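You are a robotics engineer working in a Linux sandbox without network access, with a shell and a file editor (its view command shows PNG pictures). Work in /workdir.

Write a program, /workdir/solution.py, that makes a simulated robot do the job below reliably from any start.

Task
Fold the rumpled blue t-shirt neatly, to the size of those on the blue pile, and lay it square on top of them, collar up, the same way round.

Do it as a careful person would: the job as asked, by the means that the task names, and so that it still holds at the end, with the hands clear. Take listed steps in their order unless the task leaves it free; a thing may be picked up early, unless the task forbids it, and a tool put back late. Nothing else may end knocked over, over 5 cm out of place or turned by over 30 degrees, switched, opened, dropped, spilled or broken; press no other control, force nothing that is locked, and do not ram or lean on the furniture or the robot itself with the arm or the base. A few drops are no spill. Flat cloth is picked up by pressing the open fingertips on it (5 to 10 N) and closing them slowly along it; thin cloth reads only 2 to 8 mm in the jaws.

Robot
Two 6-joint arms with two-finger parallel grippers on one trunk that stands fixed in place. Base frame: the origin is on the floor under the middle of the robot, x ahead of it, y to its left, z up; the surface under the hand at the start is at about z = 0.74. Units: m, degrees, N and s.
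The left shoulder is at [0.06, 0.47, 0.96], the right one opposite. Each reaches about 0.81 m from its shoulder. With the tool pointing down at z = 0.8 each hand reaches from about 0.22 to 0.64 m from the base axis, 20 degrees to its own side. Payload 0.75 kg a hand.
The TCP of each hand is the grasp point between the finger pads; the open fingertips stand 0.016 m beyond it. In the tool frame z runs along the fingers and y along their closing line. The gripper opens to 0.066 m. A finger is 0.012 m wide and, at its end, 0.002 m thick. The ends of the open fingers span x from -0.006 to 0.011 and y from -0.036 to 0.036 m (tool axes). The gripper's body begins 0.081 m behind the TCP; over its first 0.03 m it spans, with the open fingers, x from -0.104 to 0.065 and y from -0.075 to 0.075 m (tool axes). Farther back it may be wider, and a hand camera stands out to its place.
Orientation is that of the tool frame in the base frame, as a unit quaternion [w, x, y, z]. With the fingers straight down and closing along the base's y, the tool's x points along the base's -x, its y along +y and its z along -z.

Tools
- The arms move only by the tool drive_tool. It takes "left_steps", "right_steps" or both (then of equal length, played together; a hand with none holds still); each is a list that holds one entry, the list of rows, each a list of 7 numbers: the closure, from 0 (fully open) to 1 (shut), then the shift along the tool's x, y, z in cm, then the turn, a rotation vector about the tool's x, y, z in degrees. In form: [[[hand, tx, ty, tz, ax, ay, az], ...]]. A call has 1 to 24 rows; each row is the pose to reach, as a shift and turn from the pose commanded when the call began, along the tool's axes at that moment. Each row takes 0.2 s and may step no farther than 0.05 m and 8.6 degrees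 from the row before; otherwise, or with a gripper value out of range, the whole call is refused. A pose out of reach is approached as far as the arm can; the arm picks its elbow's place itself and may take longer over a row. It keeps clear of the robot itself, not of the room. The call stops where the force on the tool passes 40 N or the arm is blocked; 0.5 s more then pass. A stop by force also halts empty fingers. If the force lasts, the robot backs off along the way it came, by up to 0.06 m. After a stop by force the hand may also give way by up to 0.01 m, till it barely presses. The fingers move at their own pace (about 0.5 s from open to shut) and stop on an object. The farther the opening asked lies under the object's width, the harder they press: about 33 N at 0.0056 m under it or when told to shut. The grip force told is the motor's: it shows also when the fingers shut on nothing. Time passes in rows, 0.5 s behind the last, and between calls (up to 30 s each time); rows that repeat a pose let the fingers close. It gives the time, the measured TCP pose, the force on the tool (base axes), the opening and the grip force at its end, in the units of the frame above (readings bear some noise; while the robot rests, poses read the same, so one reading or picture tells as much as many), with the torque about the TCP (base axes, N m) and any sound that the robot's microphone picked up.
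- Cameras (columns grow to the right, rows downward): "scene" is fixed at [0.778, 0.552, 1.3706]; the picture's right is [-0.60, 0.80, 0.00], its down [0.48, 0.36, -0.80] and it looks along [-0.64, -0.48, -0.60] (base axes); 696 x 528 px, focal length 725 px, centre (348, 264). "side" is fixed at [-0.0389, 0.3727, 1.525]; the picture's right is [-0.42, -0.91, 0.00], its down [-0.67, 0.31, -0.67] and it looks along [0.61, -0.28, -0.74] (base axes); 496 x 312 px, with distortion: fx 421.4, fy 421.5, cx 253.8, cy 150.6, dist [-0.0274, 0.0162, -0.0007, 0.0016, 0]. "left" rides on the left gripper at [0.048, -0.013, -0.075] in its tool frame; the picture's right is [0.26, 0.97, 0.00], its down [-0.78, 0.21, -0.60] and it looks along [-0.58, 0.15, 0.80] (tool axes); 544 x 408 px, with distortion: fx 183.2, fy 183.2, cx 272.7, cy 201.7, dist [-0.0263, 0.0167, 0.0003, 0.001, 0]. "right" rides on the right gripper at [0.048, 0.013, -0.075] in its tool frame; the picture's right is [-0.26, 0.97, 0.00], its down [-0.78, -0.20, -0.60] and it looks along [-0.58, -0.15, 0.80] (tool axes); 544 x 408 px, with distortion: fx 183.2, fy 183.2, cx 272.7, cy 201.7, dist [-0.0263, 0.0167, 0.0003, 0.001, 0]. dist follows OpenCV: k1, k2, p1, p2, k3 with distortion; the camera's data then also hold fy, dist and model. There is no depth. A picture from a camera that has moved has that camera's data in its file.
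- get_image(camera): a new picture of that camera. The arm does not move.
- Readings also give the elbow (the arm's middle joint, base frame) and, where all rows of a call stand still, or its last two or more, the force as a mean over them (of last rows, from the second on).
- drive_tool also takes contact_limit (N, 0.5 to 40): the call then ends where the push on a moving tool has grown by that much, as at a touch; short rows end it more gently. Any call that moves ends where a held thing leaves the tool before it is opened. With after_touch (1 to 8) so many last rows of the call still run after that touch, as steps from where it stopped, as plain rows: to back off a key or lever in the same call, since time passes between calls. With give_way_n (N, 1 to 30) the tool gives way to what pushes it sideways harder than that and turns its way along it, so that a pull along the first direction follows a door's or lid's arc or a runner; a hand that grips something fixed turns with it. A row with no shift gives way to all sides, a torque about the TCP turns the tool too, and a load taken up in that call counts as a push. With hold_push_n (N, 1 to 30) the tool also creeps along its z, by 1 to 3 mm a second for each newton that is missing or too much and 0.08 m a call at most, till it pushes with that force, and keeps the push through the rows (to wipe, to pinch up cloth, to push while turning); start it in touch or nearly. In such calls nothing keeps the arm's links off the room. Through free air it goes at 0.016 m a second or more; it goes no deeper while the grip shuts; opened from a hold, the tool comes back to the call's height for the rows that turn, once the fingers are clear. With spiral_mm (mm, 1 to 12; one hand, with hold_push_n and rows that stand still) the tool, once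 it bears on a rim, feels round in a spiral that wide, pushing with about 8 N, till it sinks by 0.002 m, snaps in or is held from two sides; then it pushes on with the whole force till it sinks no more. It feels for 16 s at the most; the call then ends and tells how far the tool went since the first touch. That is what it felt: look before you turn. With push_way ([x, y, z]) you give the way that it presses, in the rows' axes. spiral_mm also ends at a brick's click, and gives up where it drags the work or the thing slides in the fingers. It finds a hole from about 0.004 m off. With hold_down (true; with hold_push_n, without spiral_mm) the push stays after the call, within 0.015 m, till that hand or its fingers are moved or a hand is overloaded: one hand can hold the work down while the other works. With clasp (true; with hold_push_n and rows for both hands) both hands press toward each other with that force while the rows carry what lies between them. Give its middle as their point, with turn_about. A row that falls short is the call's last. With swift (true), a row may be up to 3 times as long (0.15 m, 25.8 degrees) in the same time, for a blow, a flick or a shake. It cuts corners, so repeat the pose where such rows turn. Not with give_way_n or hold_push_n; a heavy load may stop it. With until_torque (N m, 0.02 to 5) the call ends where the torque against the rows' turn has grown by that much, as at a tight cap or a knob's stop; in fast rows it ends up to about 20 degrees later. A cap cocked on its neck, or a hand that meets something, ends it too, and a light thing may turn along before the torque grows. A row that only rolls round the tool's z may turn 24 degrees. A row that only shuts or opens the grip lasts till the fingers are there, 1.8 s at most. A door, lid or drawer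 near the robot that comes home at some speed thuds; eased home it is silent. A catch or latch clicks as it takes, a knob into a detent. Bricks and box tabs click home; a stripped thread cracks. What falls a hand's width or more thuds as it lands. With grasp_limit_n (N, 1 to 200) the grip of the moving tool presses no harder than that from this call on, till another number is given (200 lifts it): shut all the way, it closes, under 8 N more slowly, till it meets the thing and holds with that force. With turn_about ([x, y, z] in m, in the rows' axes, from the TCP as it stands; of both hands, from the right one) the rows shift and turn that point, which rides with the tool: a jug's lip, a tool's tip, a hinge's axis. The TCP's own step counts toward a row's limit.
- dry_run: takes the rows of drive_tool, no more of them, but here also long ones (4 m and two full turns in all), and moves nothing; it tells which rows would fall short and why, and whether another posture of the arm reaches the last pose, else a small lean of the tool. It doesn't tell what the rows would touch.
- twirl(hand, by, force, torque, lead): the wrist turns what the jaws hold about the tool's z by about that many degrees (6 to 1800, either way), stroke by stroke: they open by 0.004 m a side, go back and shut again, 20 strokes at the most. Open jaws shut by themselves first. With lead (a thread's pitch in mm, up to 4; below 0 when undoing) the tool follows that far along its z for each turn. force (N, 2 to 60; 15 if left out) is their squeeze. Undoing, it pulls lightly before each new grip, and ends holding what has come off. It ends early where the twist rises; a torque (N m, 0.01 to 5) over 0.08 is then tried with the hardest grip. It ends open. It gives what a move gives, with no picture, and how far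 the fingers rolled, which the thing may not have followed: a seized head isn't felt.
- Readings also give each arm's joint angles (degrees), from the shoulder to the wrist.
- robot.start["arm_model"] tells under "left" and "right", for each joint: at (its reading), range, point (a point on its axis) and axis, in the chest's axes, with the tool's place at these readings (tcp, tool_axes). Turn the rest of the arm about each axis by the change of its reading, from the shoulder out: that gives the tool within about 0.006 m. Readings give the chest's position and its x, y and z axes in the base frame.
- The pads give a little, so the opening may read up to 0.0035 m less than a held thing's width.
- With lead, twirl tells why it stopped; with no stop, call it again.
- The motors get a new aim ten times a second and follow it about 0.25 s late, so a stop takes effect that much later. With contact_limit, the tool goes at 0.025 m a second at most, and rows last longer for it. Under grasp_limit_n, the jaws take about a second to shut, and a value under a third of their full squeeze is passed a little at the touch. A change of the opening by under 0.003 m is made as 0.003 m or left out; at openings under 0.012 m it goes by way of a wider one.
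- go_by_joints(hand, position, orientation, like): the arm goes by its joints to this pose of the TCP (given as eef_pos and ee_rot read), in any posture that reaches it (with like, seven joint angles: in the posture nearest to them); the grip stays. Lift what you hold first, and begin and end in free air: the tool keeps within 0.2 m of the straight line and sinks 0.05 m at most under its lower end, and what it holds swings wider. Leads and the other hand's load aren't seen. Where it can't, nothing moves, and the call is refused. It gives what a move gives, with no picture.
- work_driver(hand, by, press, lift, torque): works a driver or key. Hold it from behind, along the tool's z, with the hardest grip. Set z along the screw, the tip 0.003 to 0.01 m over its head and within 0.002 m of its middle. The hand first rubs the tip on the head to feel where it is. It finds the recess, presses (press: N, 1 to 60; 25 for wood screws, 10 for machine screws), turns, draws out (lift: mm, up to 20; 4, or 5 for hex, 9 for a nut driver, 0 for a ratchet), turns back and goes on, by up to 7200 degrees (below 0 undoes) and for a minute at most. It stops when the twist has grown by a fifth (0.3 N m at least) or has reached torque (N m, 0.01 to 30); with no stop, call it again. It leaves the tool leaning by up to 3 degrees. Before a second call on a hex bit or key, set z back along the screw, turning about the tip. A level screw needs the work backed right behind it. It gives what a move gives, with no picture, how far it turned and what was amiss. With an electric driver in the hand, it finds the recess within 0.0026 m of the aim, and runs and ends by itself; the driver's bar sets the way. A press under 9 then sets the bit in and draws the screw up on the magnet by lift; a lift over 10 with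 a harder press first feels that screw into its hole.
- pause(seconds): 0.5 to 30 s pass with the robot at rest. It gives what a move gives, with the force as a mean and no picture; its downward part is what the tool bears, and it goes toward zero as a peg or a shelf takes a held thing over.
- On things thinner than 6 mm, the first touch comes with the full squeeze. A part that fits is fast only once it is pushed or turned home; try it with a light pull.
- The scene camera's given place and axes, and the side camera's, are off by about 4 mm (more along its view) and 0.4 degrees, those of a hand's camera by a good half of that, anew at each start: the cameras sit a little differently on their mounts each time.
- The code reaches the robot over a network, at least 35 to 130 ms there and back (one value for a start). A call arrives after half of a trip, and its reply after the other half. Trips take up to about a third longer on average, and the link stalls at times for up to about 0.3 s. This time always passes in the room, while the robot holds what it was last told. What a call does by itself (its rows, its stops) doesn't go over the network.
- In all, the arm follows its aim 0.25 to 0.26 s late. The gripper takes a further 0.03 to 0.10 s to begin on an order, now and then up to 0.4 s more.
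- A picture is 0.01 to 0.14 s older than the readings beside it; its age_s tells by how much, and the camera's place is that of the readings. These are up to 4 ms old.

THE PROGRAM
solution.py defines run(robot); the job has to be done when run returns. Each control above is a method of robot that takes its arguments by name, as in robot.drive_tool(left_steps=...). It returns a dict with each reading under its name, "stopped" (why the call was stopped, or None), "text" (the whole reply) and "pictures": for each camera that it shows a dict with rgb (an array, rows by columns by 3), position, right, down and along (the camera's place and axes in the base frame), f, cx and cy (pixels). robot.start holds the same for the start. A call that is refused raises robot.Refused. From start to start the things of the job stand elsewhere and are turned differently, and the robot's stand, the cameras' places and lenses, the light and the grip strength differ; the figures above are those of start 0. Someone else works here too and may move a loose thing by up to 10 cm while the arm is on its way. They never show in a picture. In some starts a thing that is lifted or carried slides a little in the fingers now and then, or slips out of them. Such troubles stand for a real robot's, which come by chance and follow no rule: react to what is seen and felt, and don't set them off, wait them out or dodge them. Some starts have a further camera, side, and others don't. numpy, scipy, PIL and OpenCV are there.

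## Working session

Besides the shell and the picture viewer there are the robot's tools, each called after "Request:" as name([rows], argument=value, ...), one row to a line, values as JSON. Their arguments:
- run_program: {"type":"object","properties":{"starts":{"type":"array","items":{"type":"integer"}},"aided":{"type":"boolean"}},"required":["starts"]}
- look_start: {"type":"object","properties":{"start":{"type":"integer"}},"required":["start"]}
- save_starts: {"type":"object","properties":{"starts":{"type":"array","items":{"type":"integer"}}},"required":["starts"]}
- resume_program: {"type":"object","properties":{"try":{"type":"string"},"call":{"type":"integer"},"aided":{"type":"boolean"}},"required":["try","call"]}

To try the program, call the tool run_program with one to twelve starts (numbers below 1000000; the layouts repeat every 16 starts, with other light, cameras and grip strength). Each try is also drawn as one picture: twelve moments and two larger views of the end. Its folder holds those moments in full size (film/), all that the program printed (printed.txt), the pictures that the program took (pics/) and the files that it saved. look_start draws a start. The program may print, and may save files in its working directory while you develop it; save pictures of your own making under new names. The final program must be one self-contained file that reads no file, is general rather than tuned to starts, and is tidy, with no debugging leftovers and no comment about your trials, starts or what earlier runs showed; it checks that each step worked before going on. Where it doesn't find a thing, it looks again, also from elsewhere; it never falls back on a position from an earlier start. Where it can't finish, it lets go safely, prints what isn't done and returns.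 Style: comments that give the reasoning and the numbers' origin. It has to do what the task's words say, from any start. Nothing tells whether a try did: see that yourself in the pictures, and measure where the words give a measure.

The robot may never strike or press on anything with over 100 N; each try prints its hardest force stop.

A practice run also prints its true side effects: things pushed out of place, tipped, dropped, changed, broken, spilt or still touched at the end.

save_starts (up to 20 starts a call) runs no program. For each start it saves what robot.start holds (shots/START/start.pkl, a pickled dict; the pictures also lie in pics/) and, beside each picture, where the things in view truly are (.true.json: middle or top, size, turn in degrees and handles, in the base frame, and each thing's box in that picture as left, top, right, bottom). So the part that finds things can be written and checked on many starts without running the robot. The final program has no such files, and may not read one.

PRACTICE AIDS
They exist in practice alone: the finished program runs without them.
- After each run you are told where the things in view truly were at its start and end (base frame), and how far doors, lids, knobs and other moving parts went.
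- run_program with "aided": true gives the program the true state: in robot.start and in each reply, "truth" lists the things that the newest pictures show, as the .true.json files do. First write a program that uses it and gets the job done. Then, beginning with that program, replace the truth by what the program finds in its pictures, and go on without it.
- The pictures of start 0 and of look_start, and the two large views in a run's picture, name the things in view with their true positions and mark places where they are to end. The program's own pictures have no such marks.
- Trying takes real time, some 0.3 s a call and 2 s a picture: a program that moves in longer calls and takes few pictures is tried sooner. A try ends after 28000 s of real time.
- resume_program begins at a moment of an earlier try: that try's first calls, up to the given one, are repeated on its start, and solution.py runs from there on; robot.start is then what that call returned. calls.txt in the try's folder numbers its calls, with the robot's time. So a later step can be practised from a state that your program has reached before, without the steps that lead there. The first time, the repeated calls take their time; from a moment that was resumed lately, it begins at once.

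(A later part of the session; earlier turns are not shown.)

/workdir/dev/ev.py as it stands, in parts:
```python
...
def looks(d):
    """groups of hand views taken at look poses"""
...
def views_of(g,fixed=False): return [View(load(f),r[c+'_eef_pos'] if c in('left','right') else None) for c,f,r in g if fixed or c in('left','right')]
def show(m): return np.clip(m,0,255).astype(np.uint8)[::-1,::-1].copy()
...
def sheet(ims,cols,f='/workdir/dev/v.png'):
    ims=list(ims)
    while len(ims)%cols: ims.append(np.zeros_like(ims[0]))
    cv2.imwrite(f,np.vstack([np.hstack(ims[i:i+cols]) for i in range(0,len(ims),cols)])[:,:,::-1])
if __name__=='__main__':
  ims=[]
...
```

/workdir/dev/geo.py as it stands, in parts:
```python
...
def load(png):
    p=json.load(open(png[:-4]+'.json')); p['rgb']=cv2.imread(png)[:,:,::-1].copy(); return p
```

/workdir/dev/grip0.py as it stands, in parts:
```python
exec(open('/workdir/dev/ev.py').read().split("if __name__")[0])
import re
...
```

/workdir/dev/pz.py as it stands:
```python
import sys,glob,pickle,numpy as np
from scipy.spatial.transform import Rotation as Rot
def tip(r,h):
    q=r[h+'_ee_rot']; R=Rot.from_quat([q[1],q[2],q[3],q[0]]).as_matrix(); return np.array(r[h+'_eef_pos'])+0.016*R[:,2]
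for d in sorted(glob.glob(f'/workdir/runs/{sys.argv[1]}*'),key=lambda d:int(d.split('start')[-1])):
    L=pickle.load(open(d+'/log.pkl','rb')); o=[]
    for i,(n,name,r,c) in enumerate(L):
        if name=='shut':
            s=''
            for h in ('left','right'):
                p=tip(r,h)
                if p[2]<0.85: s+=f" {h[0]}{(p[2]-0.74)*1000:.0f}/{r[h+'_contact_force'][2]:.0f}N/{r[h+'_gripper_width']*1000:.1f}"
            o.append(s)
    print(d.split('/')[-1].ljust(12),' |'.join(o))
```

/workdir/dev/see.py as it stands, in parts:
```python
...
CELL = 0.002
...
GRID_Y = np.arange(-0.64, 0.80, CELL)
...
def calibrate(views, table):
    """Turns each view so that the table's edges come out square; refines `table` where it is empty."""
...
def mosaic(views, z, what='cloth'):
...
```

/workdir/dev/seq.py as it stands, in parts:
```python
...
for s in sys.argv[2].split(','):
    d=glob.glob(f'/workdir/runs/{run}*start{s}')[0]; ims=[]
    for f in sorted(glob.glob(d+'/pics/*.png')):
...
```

View /workdir/dev/v.png

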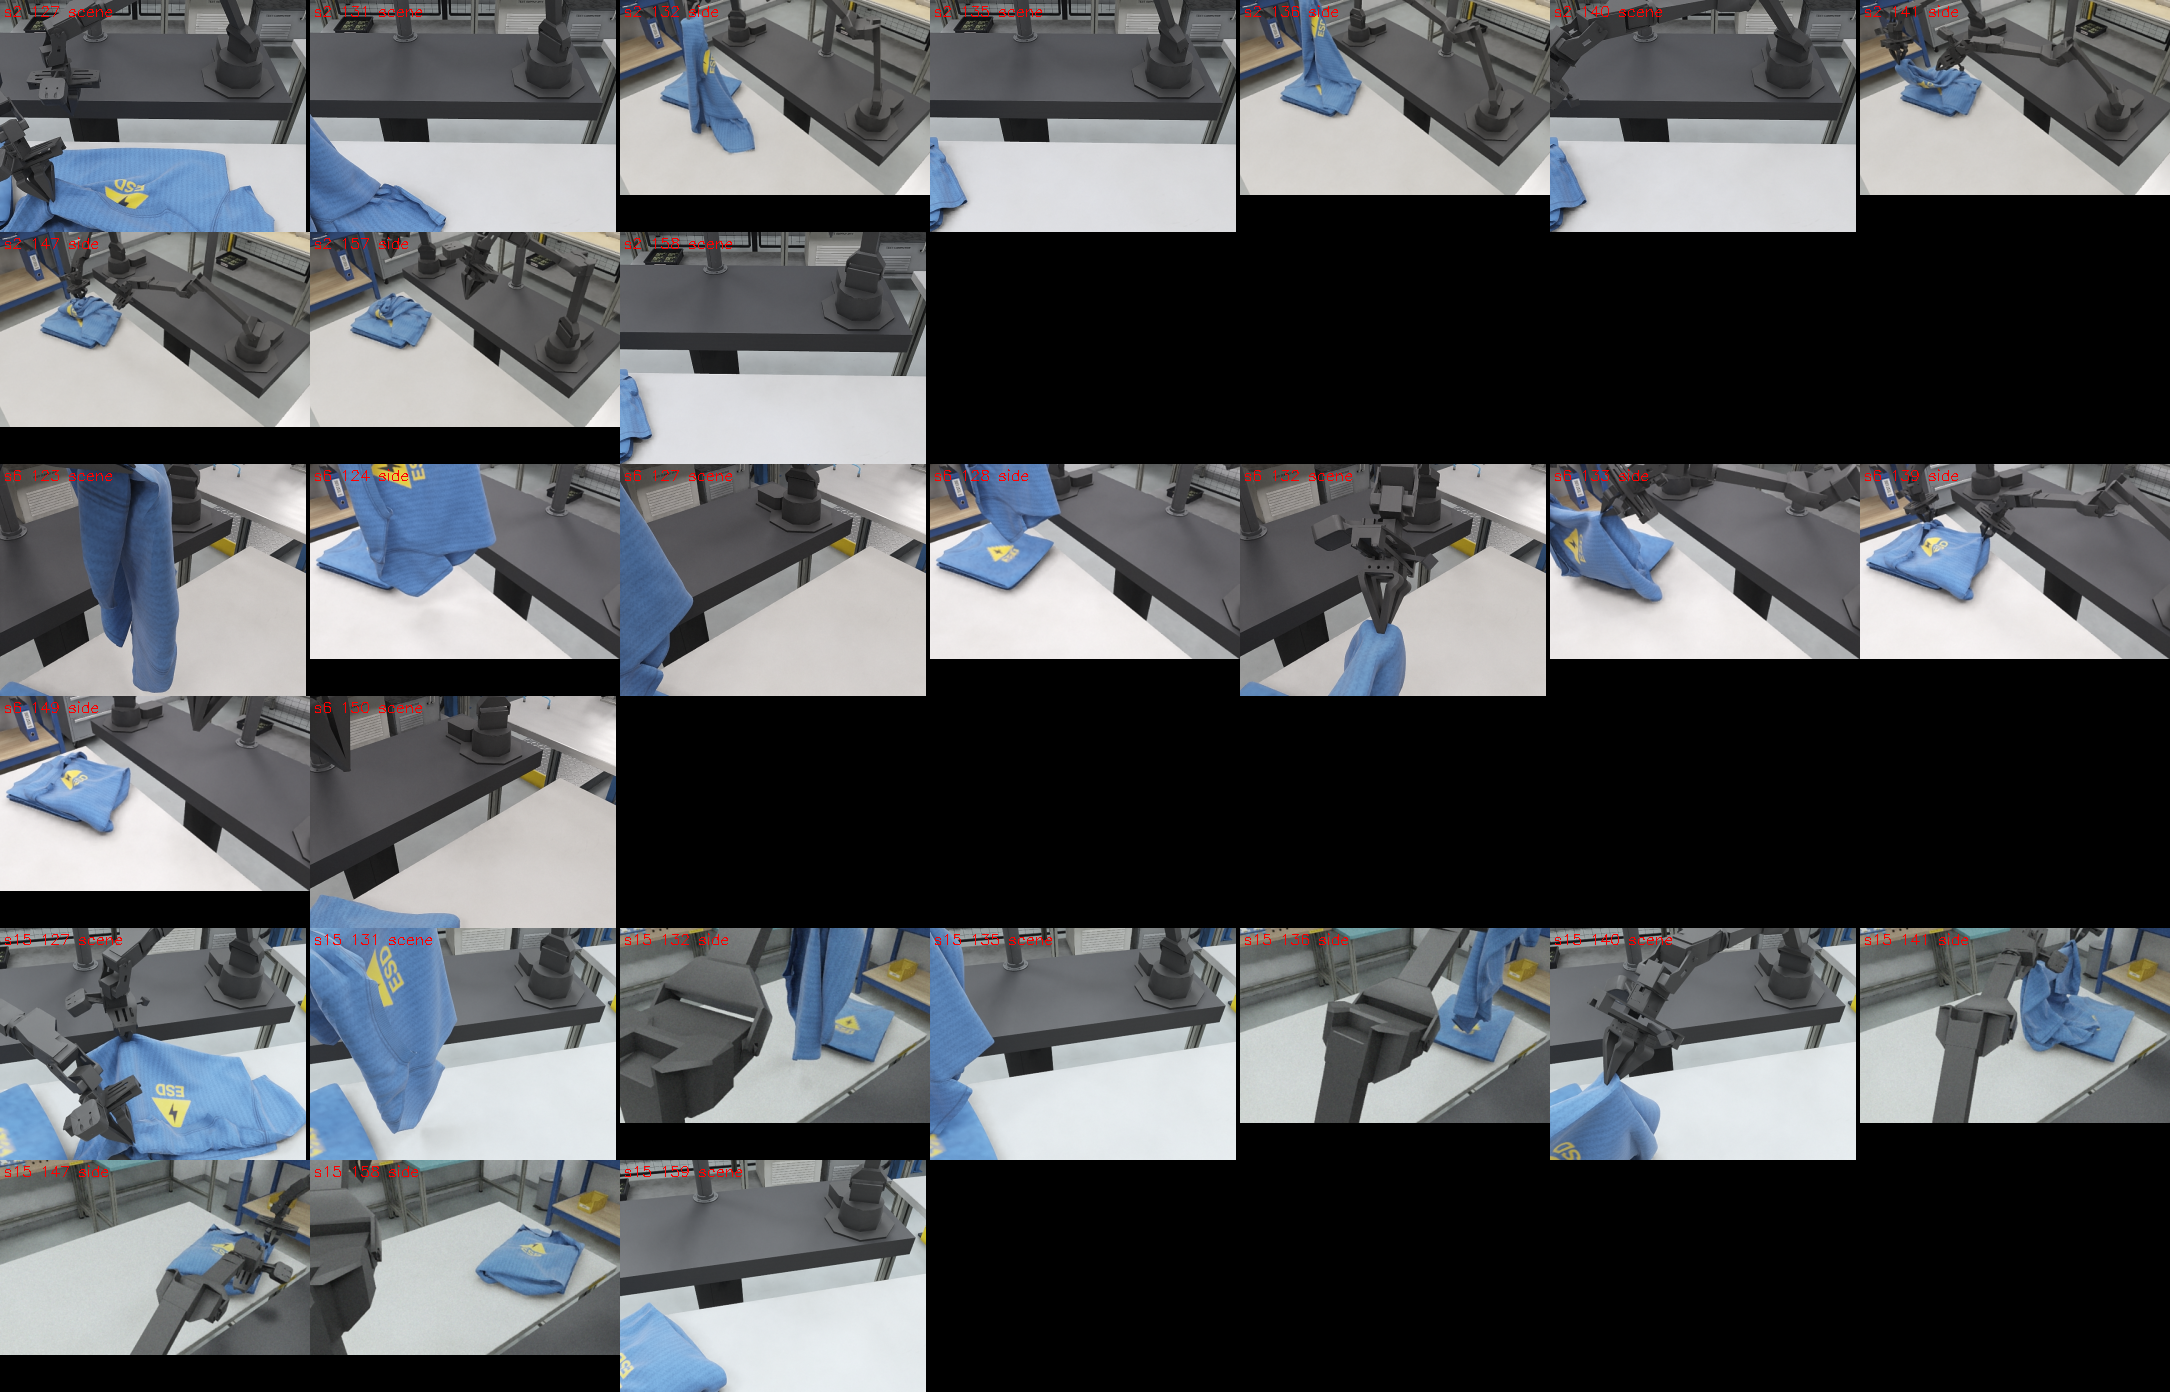

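View /workdir/dev/v2.png

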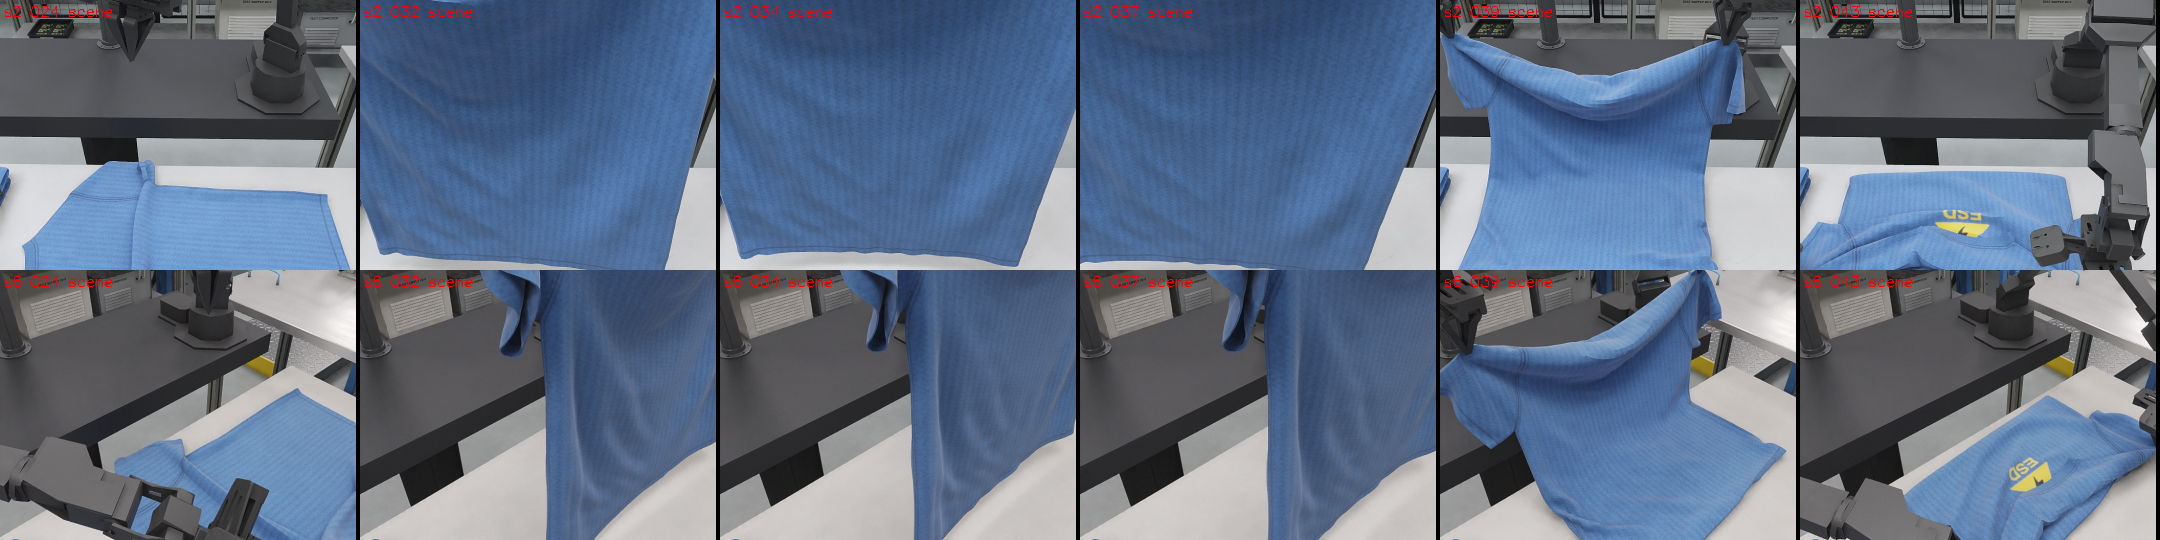

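```bash
cd /workdir; cat > dev/last.py <<'EOF'
exec(open('/workdir/dev/ev.py').read().split("if __name__")[0])
# last.py run cols scale x0 x1 y0 y1 z [k=-1]
run=sys.argv[1]; cols=int(sys.argv[2]); sc=float(sys.argv[3]); x0,x1,y0,y1,z=map(float,sys.argv[4:9]); ims=[]; k=int(sys.argv[9]) if len(sys.argv)>9 else -1
ds=sorted(glob.glob(f'/workdir/runs/{run}*'),key=lambda d:int(''.join(c for c in d.split('start')[-1].split('_')[0] if c.isdigit())))
if os.environ.get('S'): ds=[d for d in ds if d.split('start')[-1] in os.environ['S'].split(',')]
GRID_X=np.arange(x0,x1,CELL/sc); GRID_Y=np.arange(y0,y1,CELL/sc); CELL=CELL/sc
for d in ds:
    L=looks(d); table={}; calibrate(views_of(L[0]),table)
    V=views_of(L[k]); calibrate(V,table); im=show(mosaic(V,z,'rgb')*1.1)
    cv2.putText(im,d.split('/')[-1].replace('_start',' s'),(3,16),0,0.5,(255,0,0),1); ims.append(im)
sheet(ims,cols,os.environ.get('O','/workdir/dev/v.png'))
EOF
S=0,3,4,6,7,8,14,15 python dev/last.py 012 4 1.8 0.18 0.72 -0.56 0.04 0.785; python dev/pz.py 012 | head -60
```

```text
012_start0    l3/10N/5.9 r2/9N/4.2 | l2/11N/4.7 | l6/9N/3.6 | l5/25N/7.4 | l5/12N/7.8 | r17/16N/4.8 | r16/8N/3.2 | l8/4N/45.2 r16/8N/3.2
012_start2    l2/10N/1.8 r3/11N/5.0 | l3/10N/2.2 | l6/15N/4.3 | l6/6N/5.8 | l6/16N/4.3 | r11/22N/23.4 | l19/10N/0.0 r11/26N/23.8
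012_start3    l3/11N/3.0 r1/9N/2.2 | l4/9N/4.1 | l5/25N/8.1 | l6/10N/5.2 | l6/10N/7.4 | r8/8N/6.7 | r10/16N/6.3 | r8/11N/7.0 | l7/11N/3.0 r8/10N/7.0
012_start4    l3/12N/6.6 r1/9N/5.1 | l3/10N/4.0 | l5/8N/3.5 | l3/16N/3.3 | l5/11N/7.5 | r3/10N/7.3 | l75/6N/44.7 r3/11N/7.3
012_start5    l3/10N/3.2 r3/10N/7.6 | l4/11N/4.0
012_start6    l3/9N/3.0 r-0/10N/5.6 | l3/9N/2.2 | l6/15N/3.2 | l7/7N/3.6 | l6/26N/6.7 | r16/10N/5.3 | l4/7N/3.2 r16/10N/5.3
012_start7    l3/9N/4.9 r2/10N/7.2 | l3/8N/3.5 | l6/10N/6.2 | l5/5N/12.4 | l5/8N/5.0 | r19/4N/50.4 | r17/20N/50.2 | r18/10N/8.0 | l28/3N/45.0 r18/10N/8.0
012_start8    l3/10N/6.8 r5/10N/5.8 | l4/10N/3.4 | l3/10N/5.9 | l3/24N/3.4 | l6/9N/7.9 | r20/5N/50.0 | r18/4N/44.3 | r28/6N/35.3 | l6/10N/4.1 r25/5N/35.3
012_start9    l3/12N/3.4 r1/9N/3.4 | l-1/10N/4.9
012_start11   l3/10N/3.0 r0/10N/5.5 | l4/11N/3.0
012_start14   l3/10N/3.5 r3/10N/5.7 | l-1/10N/2.2 | l6/2N/6.7 | l5/14N/4.9 | l5/9N/8.1 | r9/11N/7.0 | l94/4N/45.4 r9/11N/7.0
012_start15   l3/10N/4.6 r2/10N/5.9 | l-0/10N/3.8 | l6/3N/16.8 | l6/10N/4.2 | l5/15N/4.9 | r15/12N/17.5 | l2/11N/4.6 r15/13N/17.5
```

View /workdir/dev/v.png

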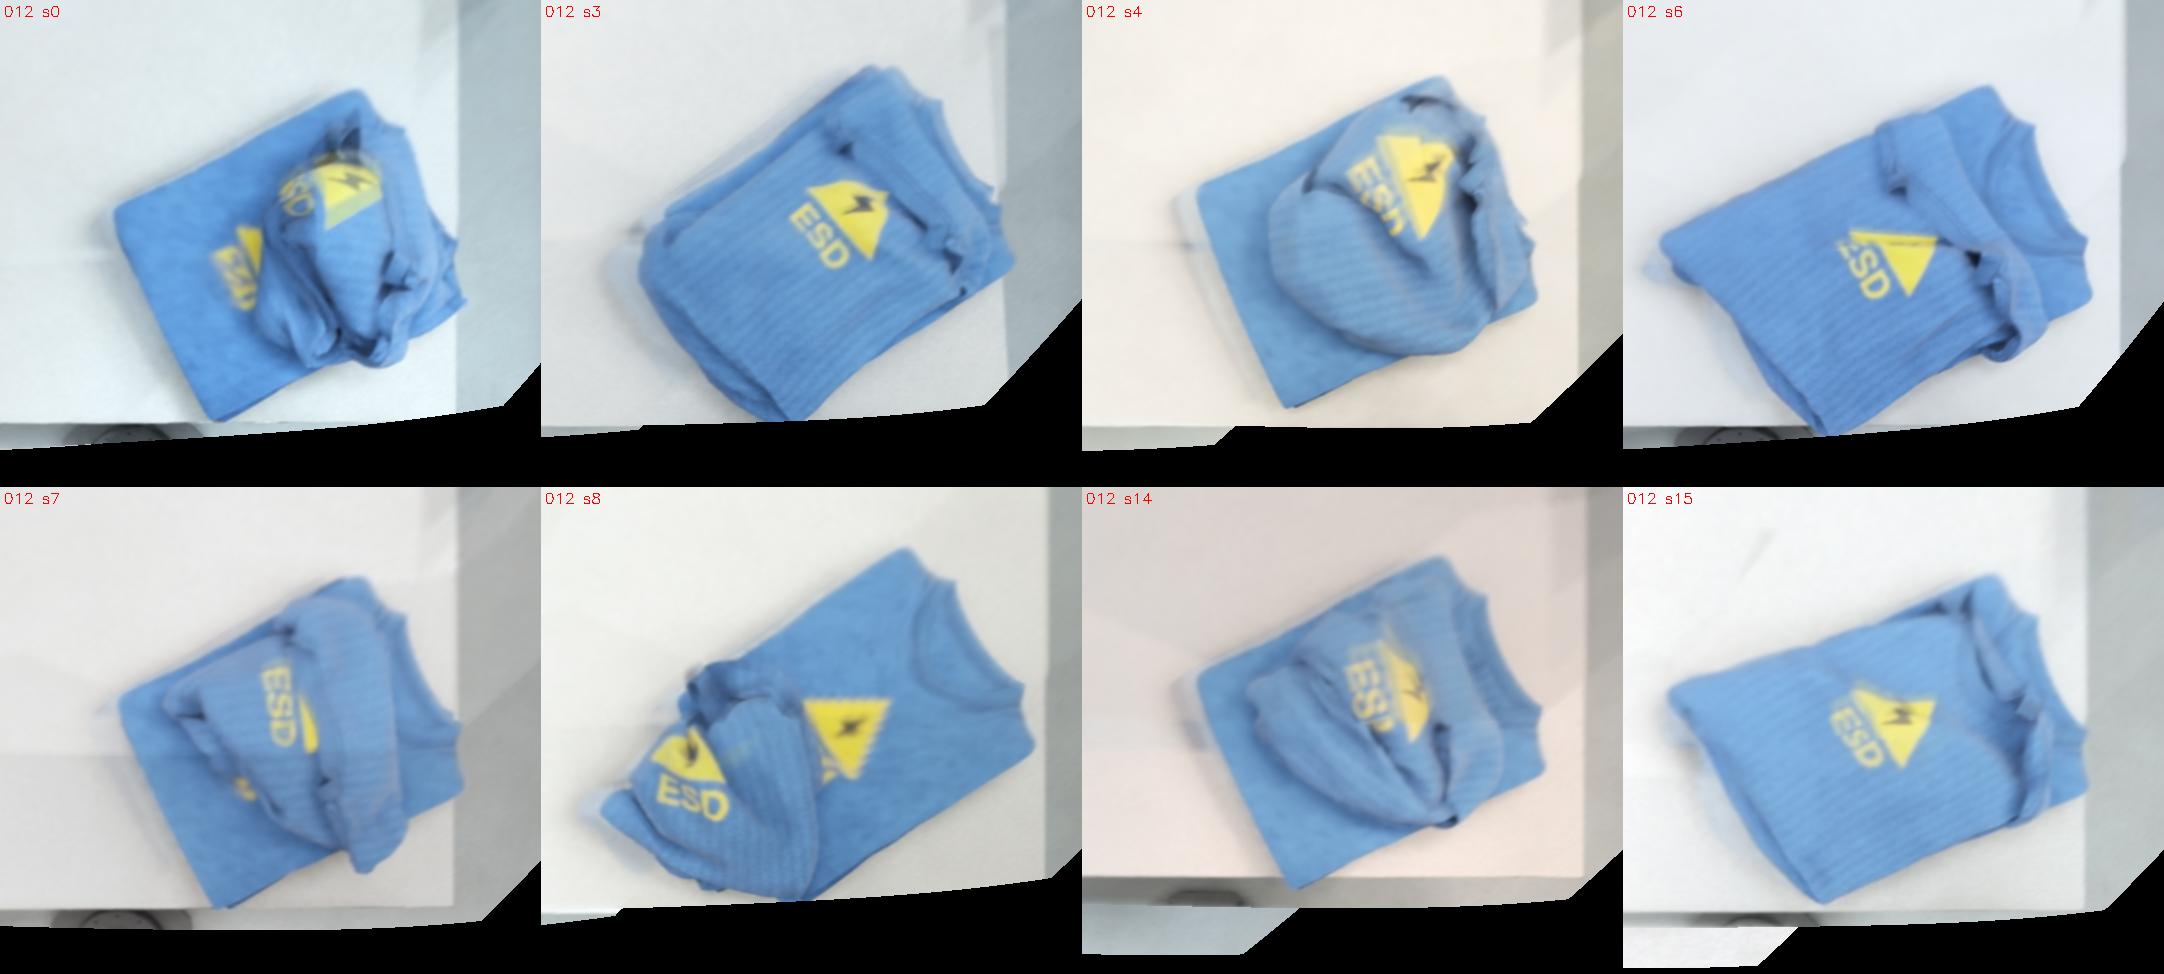

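```bash
cd /workdir; for s in 0 2 3 4 6 7 14 15; do echo "== $s"; awk '/TRIAL right/{f=1} f' runs/012_start$s/dbg.txt | grep -E "TRIAL|pic .*'scene'|hand" | cut -c1-210 | head -9; done; python - <<'EOF'
import json,glob
for f in sorted(glob.glob('/workdir/shots/0/pics/*.true.json'))[:3]:
    print(f); print(json.dumps(json.load(open(f)))[:1500])
EOF
```

```text
== 0
TRIAL right (12, 0.05, 8, 0.02) moved 0.004 w 0.0048 z 0.0168 F 15.8
TRIAL right (3, 0.05, 8, 0.02) moved 0.011 w 0.0032 z 0.0162 F 8.2
   pic 120 ('scene', 'left', 'right') [[0.565, 0.391, 0.744], [0.525, 0.016, 0.761], [0.546, -0.05, 0.761], [0.534, 0.46, 0.741]] [0.477, 0.175, 0.782] 0.4 0.892 {}
   pic 123 ('scene', 'side') [[0.577, -0.173, 0.895], [0.537, -0.12, 1.145], [0.51, -0.154, 1.112], [0.609, -0.101, 0.772]] [0.52, -0.044, 1.115] 0.09 1.274 {}
   pic 128 ('scene', 'side', 'left', 'right') [[0.448, -0.448, 0.908], [0.394, -0.419, 1.173], [0.325, -0.442, 1.166], [0.46, -0.401, 0.792]] [0.414, -0.338, 1.136] 0.08 1.316 {}
   pic 133 ('scene', 'side', 'left', 'right') [[0.49, -0.408, 0.792], [0.595, -0.323, 0.92], [0.529, -0.329, 0.91], [0.461, -0.403, 0.78]] [0.618, -0.253, 0.867] 0.16 1.057 {}
   pic 147 ('side', 'scene') [[0.469, -0.421, 0.787], [0.443, -0.384, 0.807], [0.431, -0.332, 0.81], [0.454, -0.409, 0.781]] [0.477, -0.359, 0.854] 0.14 0.879 {}
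== 2
TRIAL right (22, 0.05, 8, 0.02) moved 0.021 w 0.0234 z 0.0109 F 22.5
   pic 108 ('scene', 'left', 'right') [[0.553, 0.384, 0.75], [0.548, -0.044, 0.742], [0.567, -0.103, 0.762], [0.527, 0.468, 0.741]] [0.467, 0.167, 0.763] 0.43 0.861 {}
   pic 111 ('scene', 'side') [[0.474, 0.197, 0.753], [0.544, -0.067, 0.742], [0.503, -0.138, 1.052], [0.61, -0.032, 0.764]] [0.503, -0.042, 1.084] 0.14 1.239 {}
   pic 116 ('scene', 'side', 'left', 'right') [[0.446, -0.046, 0.754], [0.422, -0.209, 0.782], [0.316, -0.41, 1.083], [0.499, -0.35, 0.791]] [0.407, -0.317, 1.098] 0.16 1.266 {}
   pic 121 ('scene', 'side', 'left', 'right') [[0.446, -0.048, 0.754], [0.422, -0.209, 0.782], [0.506, -0.348, 0.854], [0.499, -0.35, 0.791]] [0.548, -0.259, 0.843] 0.21 1.009 {}
[122 move t=205.6 real=3371] stopped in row 17 (right hand): the force on the tool passed its limit
   pic 135 ('side', 'scene') [[0.452, -0.052, 0.753], [0.416, -0.213, 0.784], [0.448, -0.398, 0.803], [0.441, -0.379, 0.782]] [0.509, -0.317, 0.802] 0.19 0.863 {}
== 3
TRIAL right (3, 0.05, 8, 0.02) moved 0.005 w 0.0067 z 0.0076 F 7.8
TRIAL right (12, 0.035, 8, 0.008) moved 0.003 w 0.0063 z 0.0095 F 16.2
TRIAL right (6, 0.05, 2, 0.02) moved 0.001 w 0.007 z 0.0077 F 10.7
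   pic 132 ('scene', 'left', 'right') [[0.557, 0.351, 0.742], [0.462, -0.016, 0.753], [0.505, -0.067, 0.75], [0.511, 0.404, 0.741]] [0.481, 0.163, 0.777] 0.38 0.898 {}
   pic 135 ('scene', 'side') [[0.409, -0.002, 0.836], [0.274, -0.007, 1.003], [0.456, -0.1, 1.092], [0.521, -0.024, 0.79]] [0.515, -0.025, 1.15] 0.11 1.291 {}
   pic 140 ('scene', 'side', 'left', 'right') [[0.359, -0.289, 0.844], [0.28, -0.232, 1.009], [0.35, -0.383, 1.109], [0.434, -0.371, 0.792]] [0.459, -0.361, 1.144] 0.1 1.298 {}
   pic 145 ('scene', 'side', 'left', 'right') [[0.366, -0.279, 0.781], [0.407, -0.135, 0.793], [0.564, -0.238, 0.849], [0.44, -0.378, 0.78]] [0.644, -0.241, 0.881] 0.23 1.041 {}
   pic 159 ('side', 'scene') [[0.366, -0.278, 0.781], [0.401, -0.147, 0.789], [0.49, -0.305, 0.783], [0.44, -0.379, 0.781]] [0.499, -0.341, 0.794] 0.24 0.848 {}
== 4
TRIAL right (6, 0.066, 8, 0.04) moved 0.015 w 0.0073 z 0.0034 F 10.2
   pic 103 ('scene', 'left', 'right') [[0.57, 0.366, 0.742], [0.51, -0.074, 0.748], [0.539, -0.07, 0.754], [0.478, 0.424, 0.741]] [0.486, 0.242, 0.75] 0.44 0.78 {}
   pic 106 ('scene', 'side') [[0.568, -0.141, 0.951], [0.484, -0.077, 1.132], [0.502, -0.083, 1.122], [0.581, -0.053, 0.753]] [0.566, -0.033, 1.067] 0.08 1.272 {}
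   pic 111 ('scene', 'side', 'left', 'right') [[0.425, -0.398, 0.951], [0.39, -0.33, 1.156], [0.405, -0.326, 1.143], [0.503, -0.276, 0.78]] [0.485, -0.335, 1.069] 0.09 1.302 {}
   pic 116 ('scene', 'side', 'left', 'right') [[0.529, -0.372, 0.814], [0.565, -0.242, 0.915], [0.576, -0.244, 0.896], [0.503, -0.276, 0.78]] [0.63, -0.266, 0.822] 0.11 1.052 {}
   pic 130 ('side', 'scene') [[0.525, -0.374, 0.792], [0.433, -0.294, 0.796], [0.456, -0.3, 0.802], [0.503, -0.276, 0.78]] [0.567, -0.352, 0.828] 0.17 0.872 {}
== 6
TRIAL right (6, 0.05, 8, 0.008) moved 0.014 w 0.0053 z 0.0161 F 10.5
   pic 100 ('scene', 'left', 'right') [[0.526, 0.372, 0.748], [0.489, -0.025, 0.756], [0.507, -0.077, 0.758], [0.504, 0.453, 0.743]] [0.461, 0.144, 0.773] 0.38 0.904 {}
   pic 103 ('scene', 'side') [[0.38, -0.005, 0.836], [0.258, 0.03, 0.986], [0.474, -0.102, 1.075], [0.474, -0.006, 0.799]] [0.496, -0.004, 1.146] 0.11 1.301 {}
   pic 108 ('scene', 'side', 'left', 'right') [[0.372, -0.24, 0.855], [0.304, -0.169, 0.997], [0.337, -0.391, 1.114], [0.403, -0.294, 0.812]] [0.443, -0.315, 1.154] 0.11 1.304 {}
   pic 113 ('scene', 'side', 'left', 'right') [[0.402, -0.224, 0.782], [0.43, -0.098, 0.798], [0.545, -0.292, 0.865], [0.401, -0.289, 0.78]] [0.637, -0.223, 0.9] 0.18 1.056 {}
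   pic 127 ('side', 'scene') [[0.402, -0.224, 0.781], [0.42, -0.095, 0.771], [0.432, -0.318, 0.788], [0.4, -0.288, 0.78]] [0.456, -0.316, 0.794] 0.26 0.836 {}
== 7
TRIAL right (6, 0.05, 2, 0.02) moved 0.0 w 0.0504 z 0.0193 F 4.4
TRIAL right (22, 0.05, 8, 0.02) moved 0.004 w 0.0502 z 0.0168 F 19.8
[113 undo t=193.3 real=2413] stopped in row 1 (right hand): the held thing left the tool; the comma
TRIAL right (6, 0.066, 8, 0.04) moved 0.014 w 0.008 z 0.0184 F 10.5
   pic 129 ('scene', 'left', 'right') [[0.559, 0.406, 0.75], [0.461, 0.097, 0.785], [0.543, -0.007, 0.755], [0.512, 0.404, 0.755]] [0.449, 0.188, 0.787] 0.38 0.898 {}
   pic 132 ('scene', 'side') [[0.608, -0.025, 0.902], [0.49, -0.054, 1.177], [0.519, -0.119, 1.101], [0.577, -0.037, 0.788]] [0.497, -0.027, 1.132] 0.07 1.283 {}
   pic 137 ('scene', 'side', 'left', 'right') [[0.477, -0.343, 0.917], [0.376, -0.31, 1.207], [0.352, -0.377, 1.132], [0.46, -0.315, 0.809]] [0.399, -0.287, 1.159] 0.08 1.322 {}
   pic 142 ('scene', 'side', 'left', 'right') [[0.528, -0.328, 0.781], [0.581, -0.211, 0.942], [0.547, -0.275, 0.871], [0.458, -0.327, 0.78]] [0.601, -0.198, 0.893] 0.14 1.058 {}
   pic 156 ('side', 'scene') [[0.524, -0.332, 0.78], [0.389, -0.308, 0.82], [0.453, -0.339, 0.8], [0.458, -0.327, 0.78]] [0.442, -0.292, 0.848] 0.15 0.864 {}
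== 14
TRIAL right (6, 0.066, 8, 0.04) moved 0.01 w 0.007 z 0.0093 F 10.7
[118 move t=219.4 real=2820] stopped in row 1 (left hand): the arm was blocked (arm near the other 
   pic 121 ('scene', 'left', 'right') [[0.581, 0.37, 0.742], [0.557, -0.087, 0.754], [0.573, -0.116, 0.759], [0.471, 0.407, 0.745]] [0.501, 0.194, 0.757] 0.41 0.784 {}
   pic 124 ('scene', 'side') [[0.585, -0.143, 0.949], [0.521, -0.086, 1.12], [0.512, -0.126, 1.101], [0.564, -0.089, 0.794]] [0.52, -0.032, 1.137] 0.09 1.282 {}
   pic 129 ('scene', 'side', 'left', 'right') [[0.442, -0.427, 0.955], [0.41, -0.351, 1.138], [0.373, -0.372, 1.121], [0.445, -0.371, 0.804]] [0.46, -0.316, 1.144] 0.09 1.304 {}
   pic 134 ('scene', 'side', 'left', 'right') [[0.525, -0.373, 0.794], [0.588, -0.252, 0.892], [0.549, -0.271, 0.883], [0.444, -0.359, 0.78]] [0.639, -0.227, 0.893] 0.16 1.057 {}
   pic 148 ('side', 'scene') [[0.52, -0.386, 0.781], [0.467, -0.299, 0.825], [0.477, -0.284, 0.815], [0.443, -0.36, 0.78]] [0.496, -0.307, 0.848] 0.15 0.872 {}
== 15
TRIAL right (12, 0.035, 8, 0.008) moved 0.014 w 0.0175 z 0.0148 F 12.4
   pic 108 ('scene', 'left', 'right') [[0.555, 0.359, 0.743], [0.476, -0.006, 0.759], [0.511, -0.072, 0.749], [0.494, 0.462, 0.741]] [0.463, 0.163, 0.757] 0.39 0.91 {}
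   pic 111 ('scene', 'side') [[0.38, -0.036, 0.826], [0.241, 0.063, 0.983], [0.469, -0.12, 1.08], [0.435, -0.011, 0.768]] [0.492, -0.015, 1.113] 0.1 1.284 {}
   pic 116 ('scene', 'side', 'left', 'right') [[0.359, -0.242, 0.845], [0.298, -0.112, 0.998], [0.331, -0.383, 1.113], [0.41, -0.241, 0.788]] [0.46, -0.33, 1.119] 0.11 1.288 {}
   pic 121 ('scene', 'side', 'left', 'right') [[0.362, -0.209, 0.803], [0.46, -0.045, 0.772], [0.532, -0.284, 0.875], [0.409, -0.241, 0.78]] [0.646, -0.259, 0.869] 0.18 1.058 {}
   pic 136 ('side', 'scene') [[0.357, -0.21, 0.788], [0.466, -0.058, 0.758], [0.441, -0.285, 0.784], [0.409, -0.242, 0.78]] [0.52, -0.358, 0.793] 0.27 0.836 {}
/workdir/shots/0/pics/000_left.true.json
{"time_s": 0.0, "things": [{"name": "blue t-shirt", "centre": [0.421, 0.17, 0.758], "corners": [[0.5, 0.479, 0.742], [0.275, 0.451, 0.751], [0.306, -0.042, 0.767], [0.504, -0.07, 0.756]], "top_z": 0.802, "own_corners": [[0.475, 0.498, 0.742], [0.5, 0.479, 0.742], [0.412, -0.069, 0.741], [0.47, -0.061, 0.761]], "lies_open": 0.31, "neck": [0.34, 0.13, 0.741], "box": [-38, -32, 314, 158]}, {"name": "folded blue t-shirt", "centre": [0.462, -0.291, 0.769], "size": [0.286, 0.372, 0.02], "yaw": -89.0, "tilt": 0, "foot_top_z": [0.76, 0.779]}, {"name": "folded blue t-shirt", "centre": [0.48, -0.298, 0.749], "size": [0.286, 0.372, 0.02], "yaw": -91.0, "tilt": 0, "foot_top_z": [0.736, 0.762], "box": [-14, 121, -2, 138]}]}
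/workdir/shots/0/pics/000_right.true.json
{"time_s": 0.0, "things": [{"name": "blue t-shirt", "centre": [0.421, 0.17, 0.758], "corners": [[0.5, 0.479, 0.742], [0.275, 0.451, 0.751], [0.306, -0.042, 0.767], [0.504, -0.07, 0.756]], "top_z": 0.802, "own_corners": [[0.475, 0.498, 0.742], [0.5, 0.479, 0.742], [0.412, -0.069, 0.741], [0.47, -0.061, 0.761]], "lies_open": 0.31, "neck": [0.34, 0.13, 0.741], "box": [278, 53, 569, 209]}, {"name": "folded blue t-shirt", "centre": [0.462, -0.291, 0.769], "size": [0.286, 0.372, 0.02], "yaw": -89.0, "tilt": 0, "foot_top_z": [0.76, 0.779], "box": [99, 122, 263, 251]}, {"name": "folded blue t-shirt", "centre": [0.48, -0.298, 0.749], "size": [0.286, 0.372, 0.02], "yaw": -91.0, "tilt": 0, "foot_top_z": [0.736, 0.762], "box": [220, 126, 250, 202]}]}
/workdir/shots/0/pics/000_scene.true.json
{"time_s": 0.0, "things": [{"name": "blue t-shirt", "centre": [0.421, 0.17, 0.758], "corners": [[0.5, 0.479, 0.742], [0.275, 0.451, 0.751], [0.306, -0.042, 0.767], [0.504, -0.07, 0.756]], "top_z": 0.802, "own_corners": [[0.475, 0.498, 0.742], [0.5, 0.479, 0.742], [0.412, -0.069, 0.741], [0.47, -0.061, 0.761]], "lies_open": 0.31, "neck": [0.34, 0.13, 0.741], "box": [58, 298, 565, 528]}, {"name": "folded blue t-shirt", "centre": [0.462, -0.291, 0.769], "size": [0.286, 0.372, 0.02], "yaw": -89.0, "tilt": 0, "foot_top_z": [0.76, 0.779], "box": [0, 197, 146, 359]}, {"name": "folded blue t-shirt", "centre": [0.48, -0.298, 0.749], "size": [0.286, 0.372, 0.02], "yaw": -91.0, "tilt": 0, "foot_top_z": [0.736, 0.762], "box": [0, 268, 143, 368]}]}
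```

```bash
cd /workdir; awk '/TRIAL left/{n++} n>=3' runs/012_start7/dbg.txt | cut -c1-190 | sed -n 5,75p; echo; tail -4 runs/010_start4/dbg.txt | cut -c1-100; for s in 0 3 5 9 8; do grep -E "^\[" runs/012_start$s/dbg.txt | tail -1; done
```

```text
   pic 98 ('left',) [[0.554, 0.422, 0.751], [0.534, -0.038, 0.747], [0.552, -0.114, 0.754], [0.507, 0.415, 0.756]] [0.453, 0.219, 0.75] 0.43 0.779 {}
[99 move t=179.2 real=2132] 
    l [0.372 0.253 0.99 ] off [ -8.   3. -10.] F[-1.  1. -5.] w0.066 
    r [ 0.448 -0.141  1.174] off [-2. -1. -6.] F[0. 1. 1.] w0.0 
   !! reach right [0.519 0.086 0.725] -0.1
   pinch {'right': ([0.519, 0.086, 0.74], 38)}
   !! slack over right [0.519 0.086 0.78 ] 0.2
[100 over t=182.2 real=2140] 
    l [0.372 0.253 0.992] off [-8.  3. -8.] F[ 0.  0. -6.] w0.066 
    r [0.519 0.089 0.784] off [-0.  4.  4.] F[3. 3. 3.] w0.0505 
   !! slack down right [0.52  0.082 0.742] -2.8
[101 down t=182.9 real=2153] 
    l [0.372 0.253 0.992] off [-8.  3. -8.] F[ 2. -1. -5.] w0.066 
    r [0.519 0.089 0.776] off [-1.  7. 34.] F[3. 4. 4.] w0.0505 row 1 (row 1: joint 2 at its end (1 is at the shoulder); short by 0.01 m and 0.0
   again
   !! slack down* right [0.52  0.082 0.742] -2.8
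[102 down* t=183.7 real=2167] 
    l [0.372 0.252 0.993] off [-8.  2. -7.] F[ 3. -1. -5.] w0.066 
    r [0.517 0.087 0.765] off [-3.  5. 22.] F[3. 5. 2.] w0.0505 row 1 (row 1: joint 2 at its end (1 is at the shoulder); short by 0.022 m and 1.
   pic 103 ('right',) [[0.554, 0.422, 0.751], [0.534, -0.038, 0.747], [0.552, -0.114, 0.754], [0.507, 0.415, 0.756]] [0.452, 0.218, 0.75] 0.43 0.777 {}
   !! slack shut right [0.517 0.087 0.765] -0.0
[104 shut t=184.9 real=2191] 
    l [0.372 0.252 0.993] off [-8.  2. -7.] F[ 2. -2. -5.] w0.066 
    r [0.517 0.086 0.759] off [-0. -1. -5.] F[3. 7. 4.] w0.0504 row 3 (row 3: joint 2 at its end (1 is at the shoulder); short by 0.0 m and 0.0 
   pic 105 ('right',) [[0.554, 0.422, 0.751], [0.534, -0.038, 0.747], [0.552, -0.114, 0.754], [0.507, 0.415, 0.756]] [0.452, 0.217, 0.75] 0.43 0.777 {}
TRIAL right (6, 0.05, 2, 0.02) moved 0.0 w 0.0504 z 0.0193 F 4.4
   !! slack undo right [0.517 0.086 0.745] -3.3
[106 undo t=187.5 real=2270] 
    l [0.372 0.252 0.994] off [-8.  2. -6.] F[ 2. -0. -4.] w0.066 
    r [0.515 0.08  0.796] off [ -2.  -6. -20.] F[13. 18. -5.] w0.0502 
   pic 107 ('right',) [[0.554, 0.422, 0.751], [0.533, -0.037, 0.747], [0.557, -0.109, 0.754], [0.507, 0.415, 0.756]] [0.454, 0.207, 0.75] 0.43 0.777 {}
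   !! reach right [0.519 0.086 0.725] -0.7
   pinch {'right': ([0.519, 0.086, 0.74], 47)}
[108 over t=188.7 real=2279] 
    l [0.372 0.252 0.994] off [-8.  2. -6.] F[ 2. -1. -4.] w0.066 
    r [0.522 0.082 0.792] off [ 3. -3. 12.] F[1. 0. 3.] w0.0502 
   !! slack down right [0.516 0.089 0.734] 0.2
[109 down t=189.8 real=2302] 
    l [0.372 0.252 0.994] off [-8.  2. -6.] F[ 3. -2. -4.] w0.066 
    r [0.522 0.088 0.757] off [ 6. -1. 23.] F[ -8. -13.  12.] w0.0502 
   pic 110 ('right',) [[0.554, 0.422, 0.751], [0.534, -0.036, 0.747], [0.556, -0.109, 0.755], [0.507, 0.415, 0.756]] [0.454, 0.207, 0.75] 0.43 0.777 {}
   !! slack shut right [0.516 0.089 0.734] 0.2
[111 shut t=191.2 real=2347] 
    l [0.372 0.252 0.995] off [-8.  2. -5.] F[ 2. -2. -2.] w0.066 
    r [0.525 0.093 0.757] off [ 9.  4. 23.] F[ -7. -11.  20.] w0.0502 row 4 (row 4: joint 2 at its end (1 is at the shoulder); short by 0.0 m and 0.0 
   pic 112 ('right',) [[0.554, 0.422, 0.751], [0.535, -0.033, 0.747], [0.556, -0.108, 0.755], [0.507, 0.415, 0.756]] [0.454, 0.208, 0.75] 0.43 0.776 {}
TRIAL right (22, 0.05, 8, 0.02) moved 0.004 w 0.0502 z 0.0168 F 19.8
   !! slack undo right [0.525 0.093 0.743] -1.4
[113 undo t=193.3 real=2413] stopped in row 1 (right hand): the held thing left the tool; the comma
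    l [0.372 0.252 0.995] off [-8.  2. -5.] F[0. 1. 0.] w0.066 
    r [0.522 0.1   0.758] off [ -4.   7. -55.] F[3. 6. 1.] w0.0118 
   pic 114 ('right',) [[0.554, 0.422, 0.751], [0.538, -0.015, 0.746], [0.571, -0.086, 0.755], [0.507, 0.415, 0.756]] [0.454, 0.207, 0.75] 0.43 0.776 {}
   pinch {'right': ([0.502, 0.085, 0.74], 47)}
[115 over t=194.7 real=2444] 
    l [0.372 0.252 0.995] off [-8.  2. -5.] F[-1.  1. -1.] w0.066 
    r [0.504 0.082 0.789] off [ 2. -3.  9.] F[ -8. -12.   4.] w0.0659 
[116 down t=195.9 real=2461] 
    l [0.372 0.252 0.995] off [-8.  2. -5.] F[-1.  1. -1.] w0.066 
    r [0.506 0.089 0.759] off [ 6.  1. 22.] F[ -8. -14.  13.] w0.066 
   pic 117 ('right',) [[0.554, 0.422, 0.751], [0.539, -0.022, 0.747], [0.573, -0.09, 0.755], [0.507, 0.415, 0.756]] [0.453, 0.209, 0.75] 0.43 0.777 {}
[118 shut t=205.1 real=2676] 
    l [0.372 0.252 0.995] off [-8.  2. -5.] F[-0.  0.  0.] w0.066 
    r [0.506 0.093 0.758] off [ 6.  6. 21.] F[-4. -9. 10.] w0.008 
   pic 119 ('right',) [[0.554, 0.422, 0.751], [0.538, -0.001, 0.747], [0.574, -0.068, 0.754], [0.507, 0.415, 0.756]] [0.456, 0.204, 0.751] 0.42 0.781 {}
TRIAL right (6, 0.066, 8, 0.04) moved 0.014 w 0.008 z 0.0184 F 10.5
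   pinch {'left': ([0.303, 0.072, 0.74], 0)}
[120 over t=207.3 real=2751] 
    l [0.3   0.078 0.777] off [-3.  6. -3.] F[-4.  6.  2.] w0.045 
    r [0.506 0.093 0.758] off [ 6.  6. 14.] F[-4. -8. 10.] w0.008 
[121 down t=208.0 real=2773] 
    l [0.3   0.078 0.768] off [-5. 11. 19.] F[-6. 10.  3.] w0.045 row 1 (row 1: the arm would meet the other arm; short by 0.009 m and 0.0 degrees

   lay 0.11 0.85 [53.5, 55.0, 0.0, 40.6, 0.9, 52.3, 168.3] [15.8, 42.5, 0.0, 60.7, 0.1, 76.7, 80.7]
[30 move t=65.5 real=59] 
    l [0.45  0.098 1.002] off [-0. -2.  2.] F[ 11. -10.   1.] w0.066 
    r [ 0.496 -0.254  0.984] off [ -4.  -4. -16.] F[ 0.  0. -6.] w0.066 
[143 look t=245.0 real=4017] 
[155 look t=279.3 real=4189] 
[39 look t=71.3 real=1411] 
[39 look t=68.5 real=1383] 
[161 look t=282.3 real=4015] 
```

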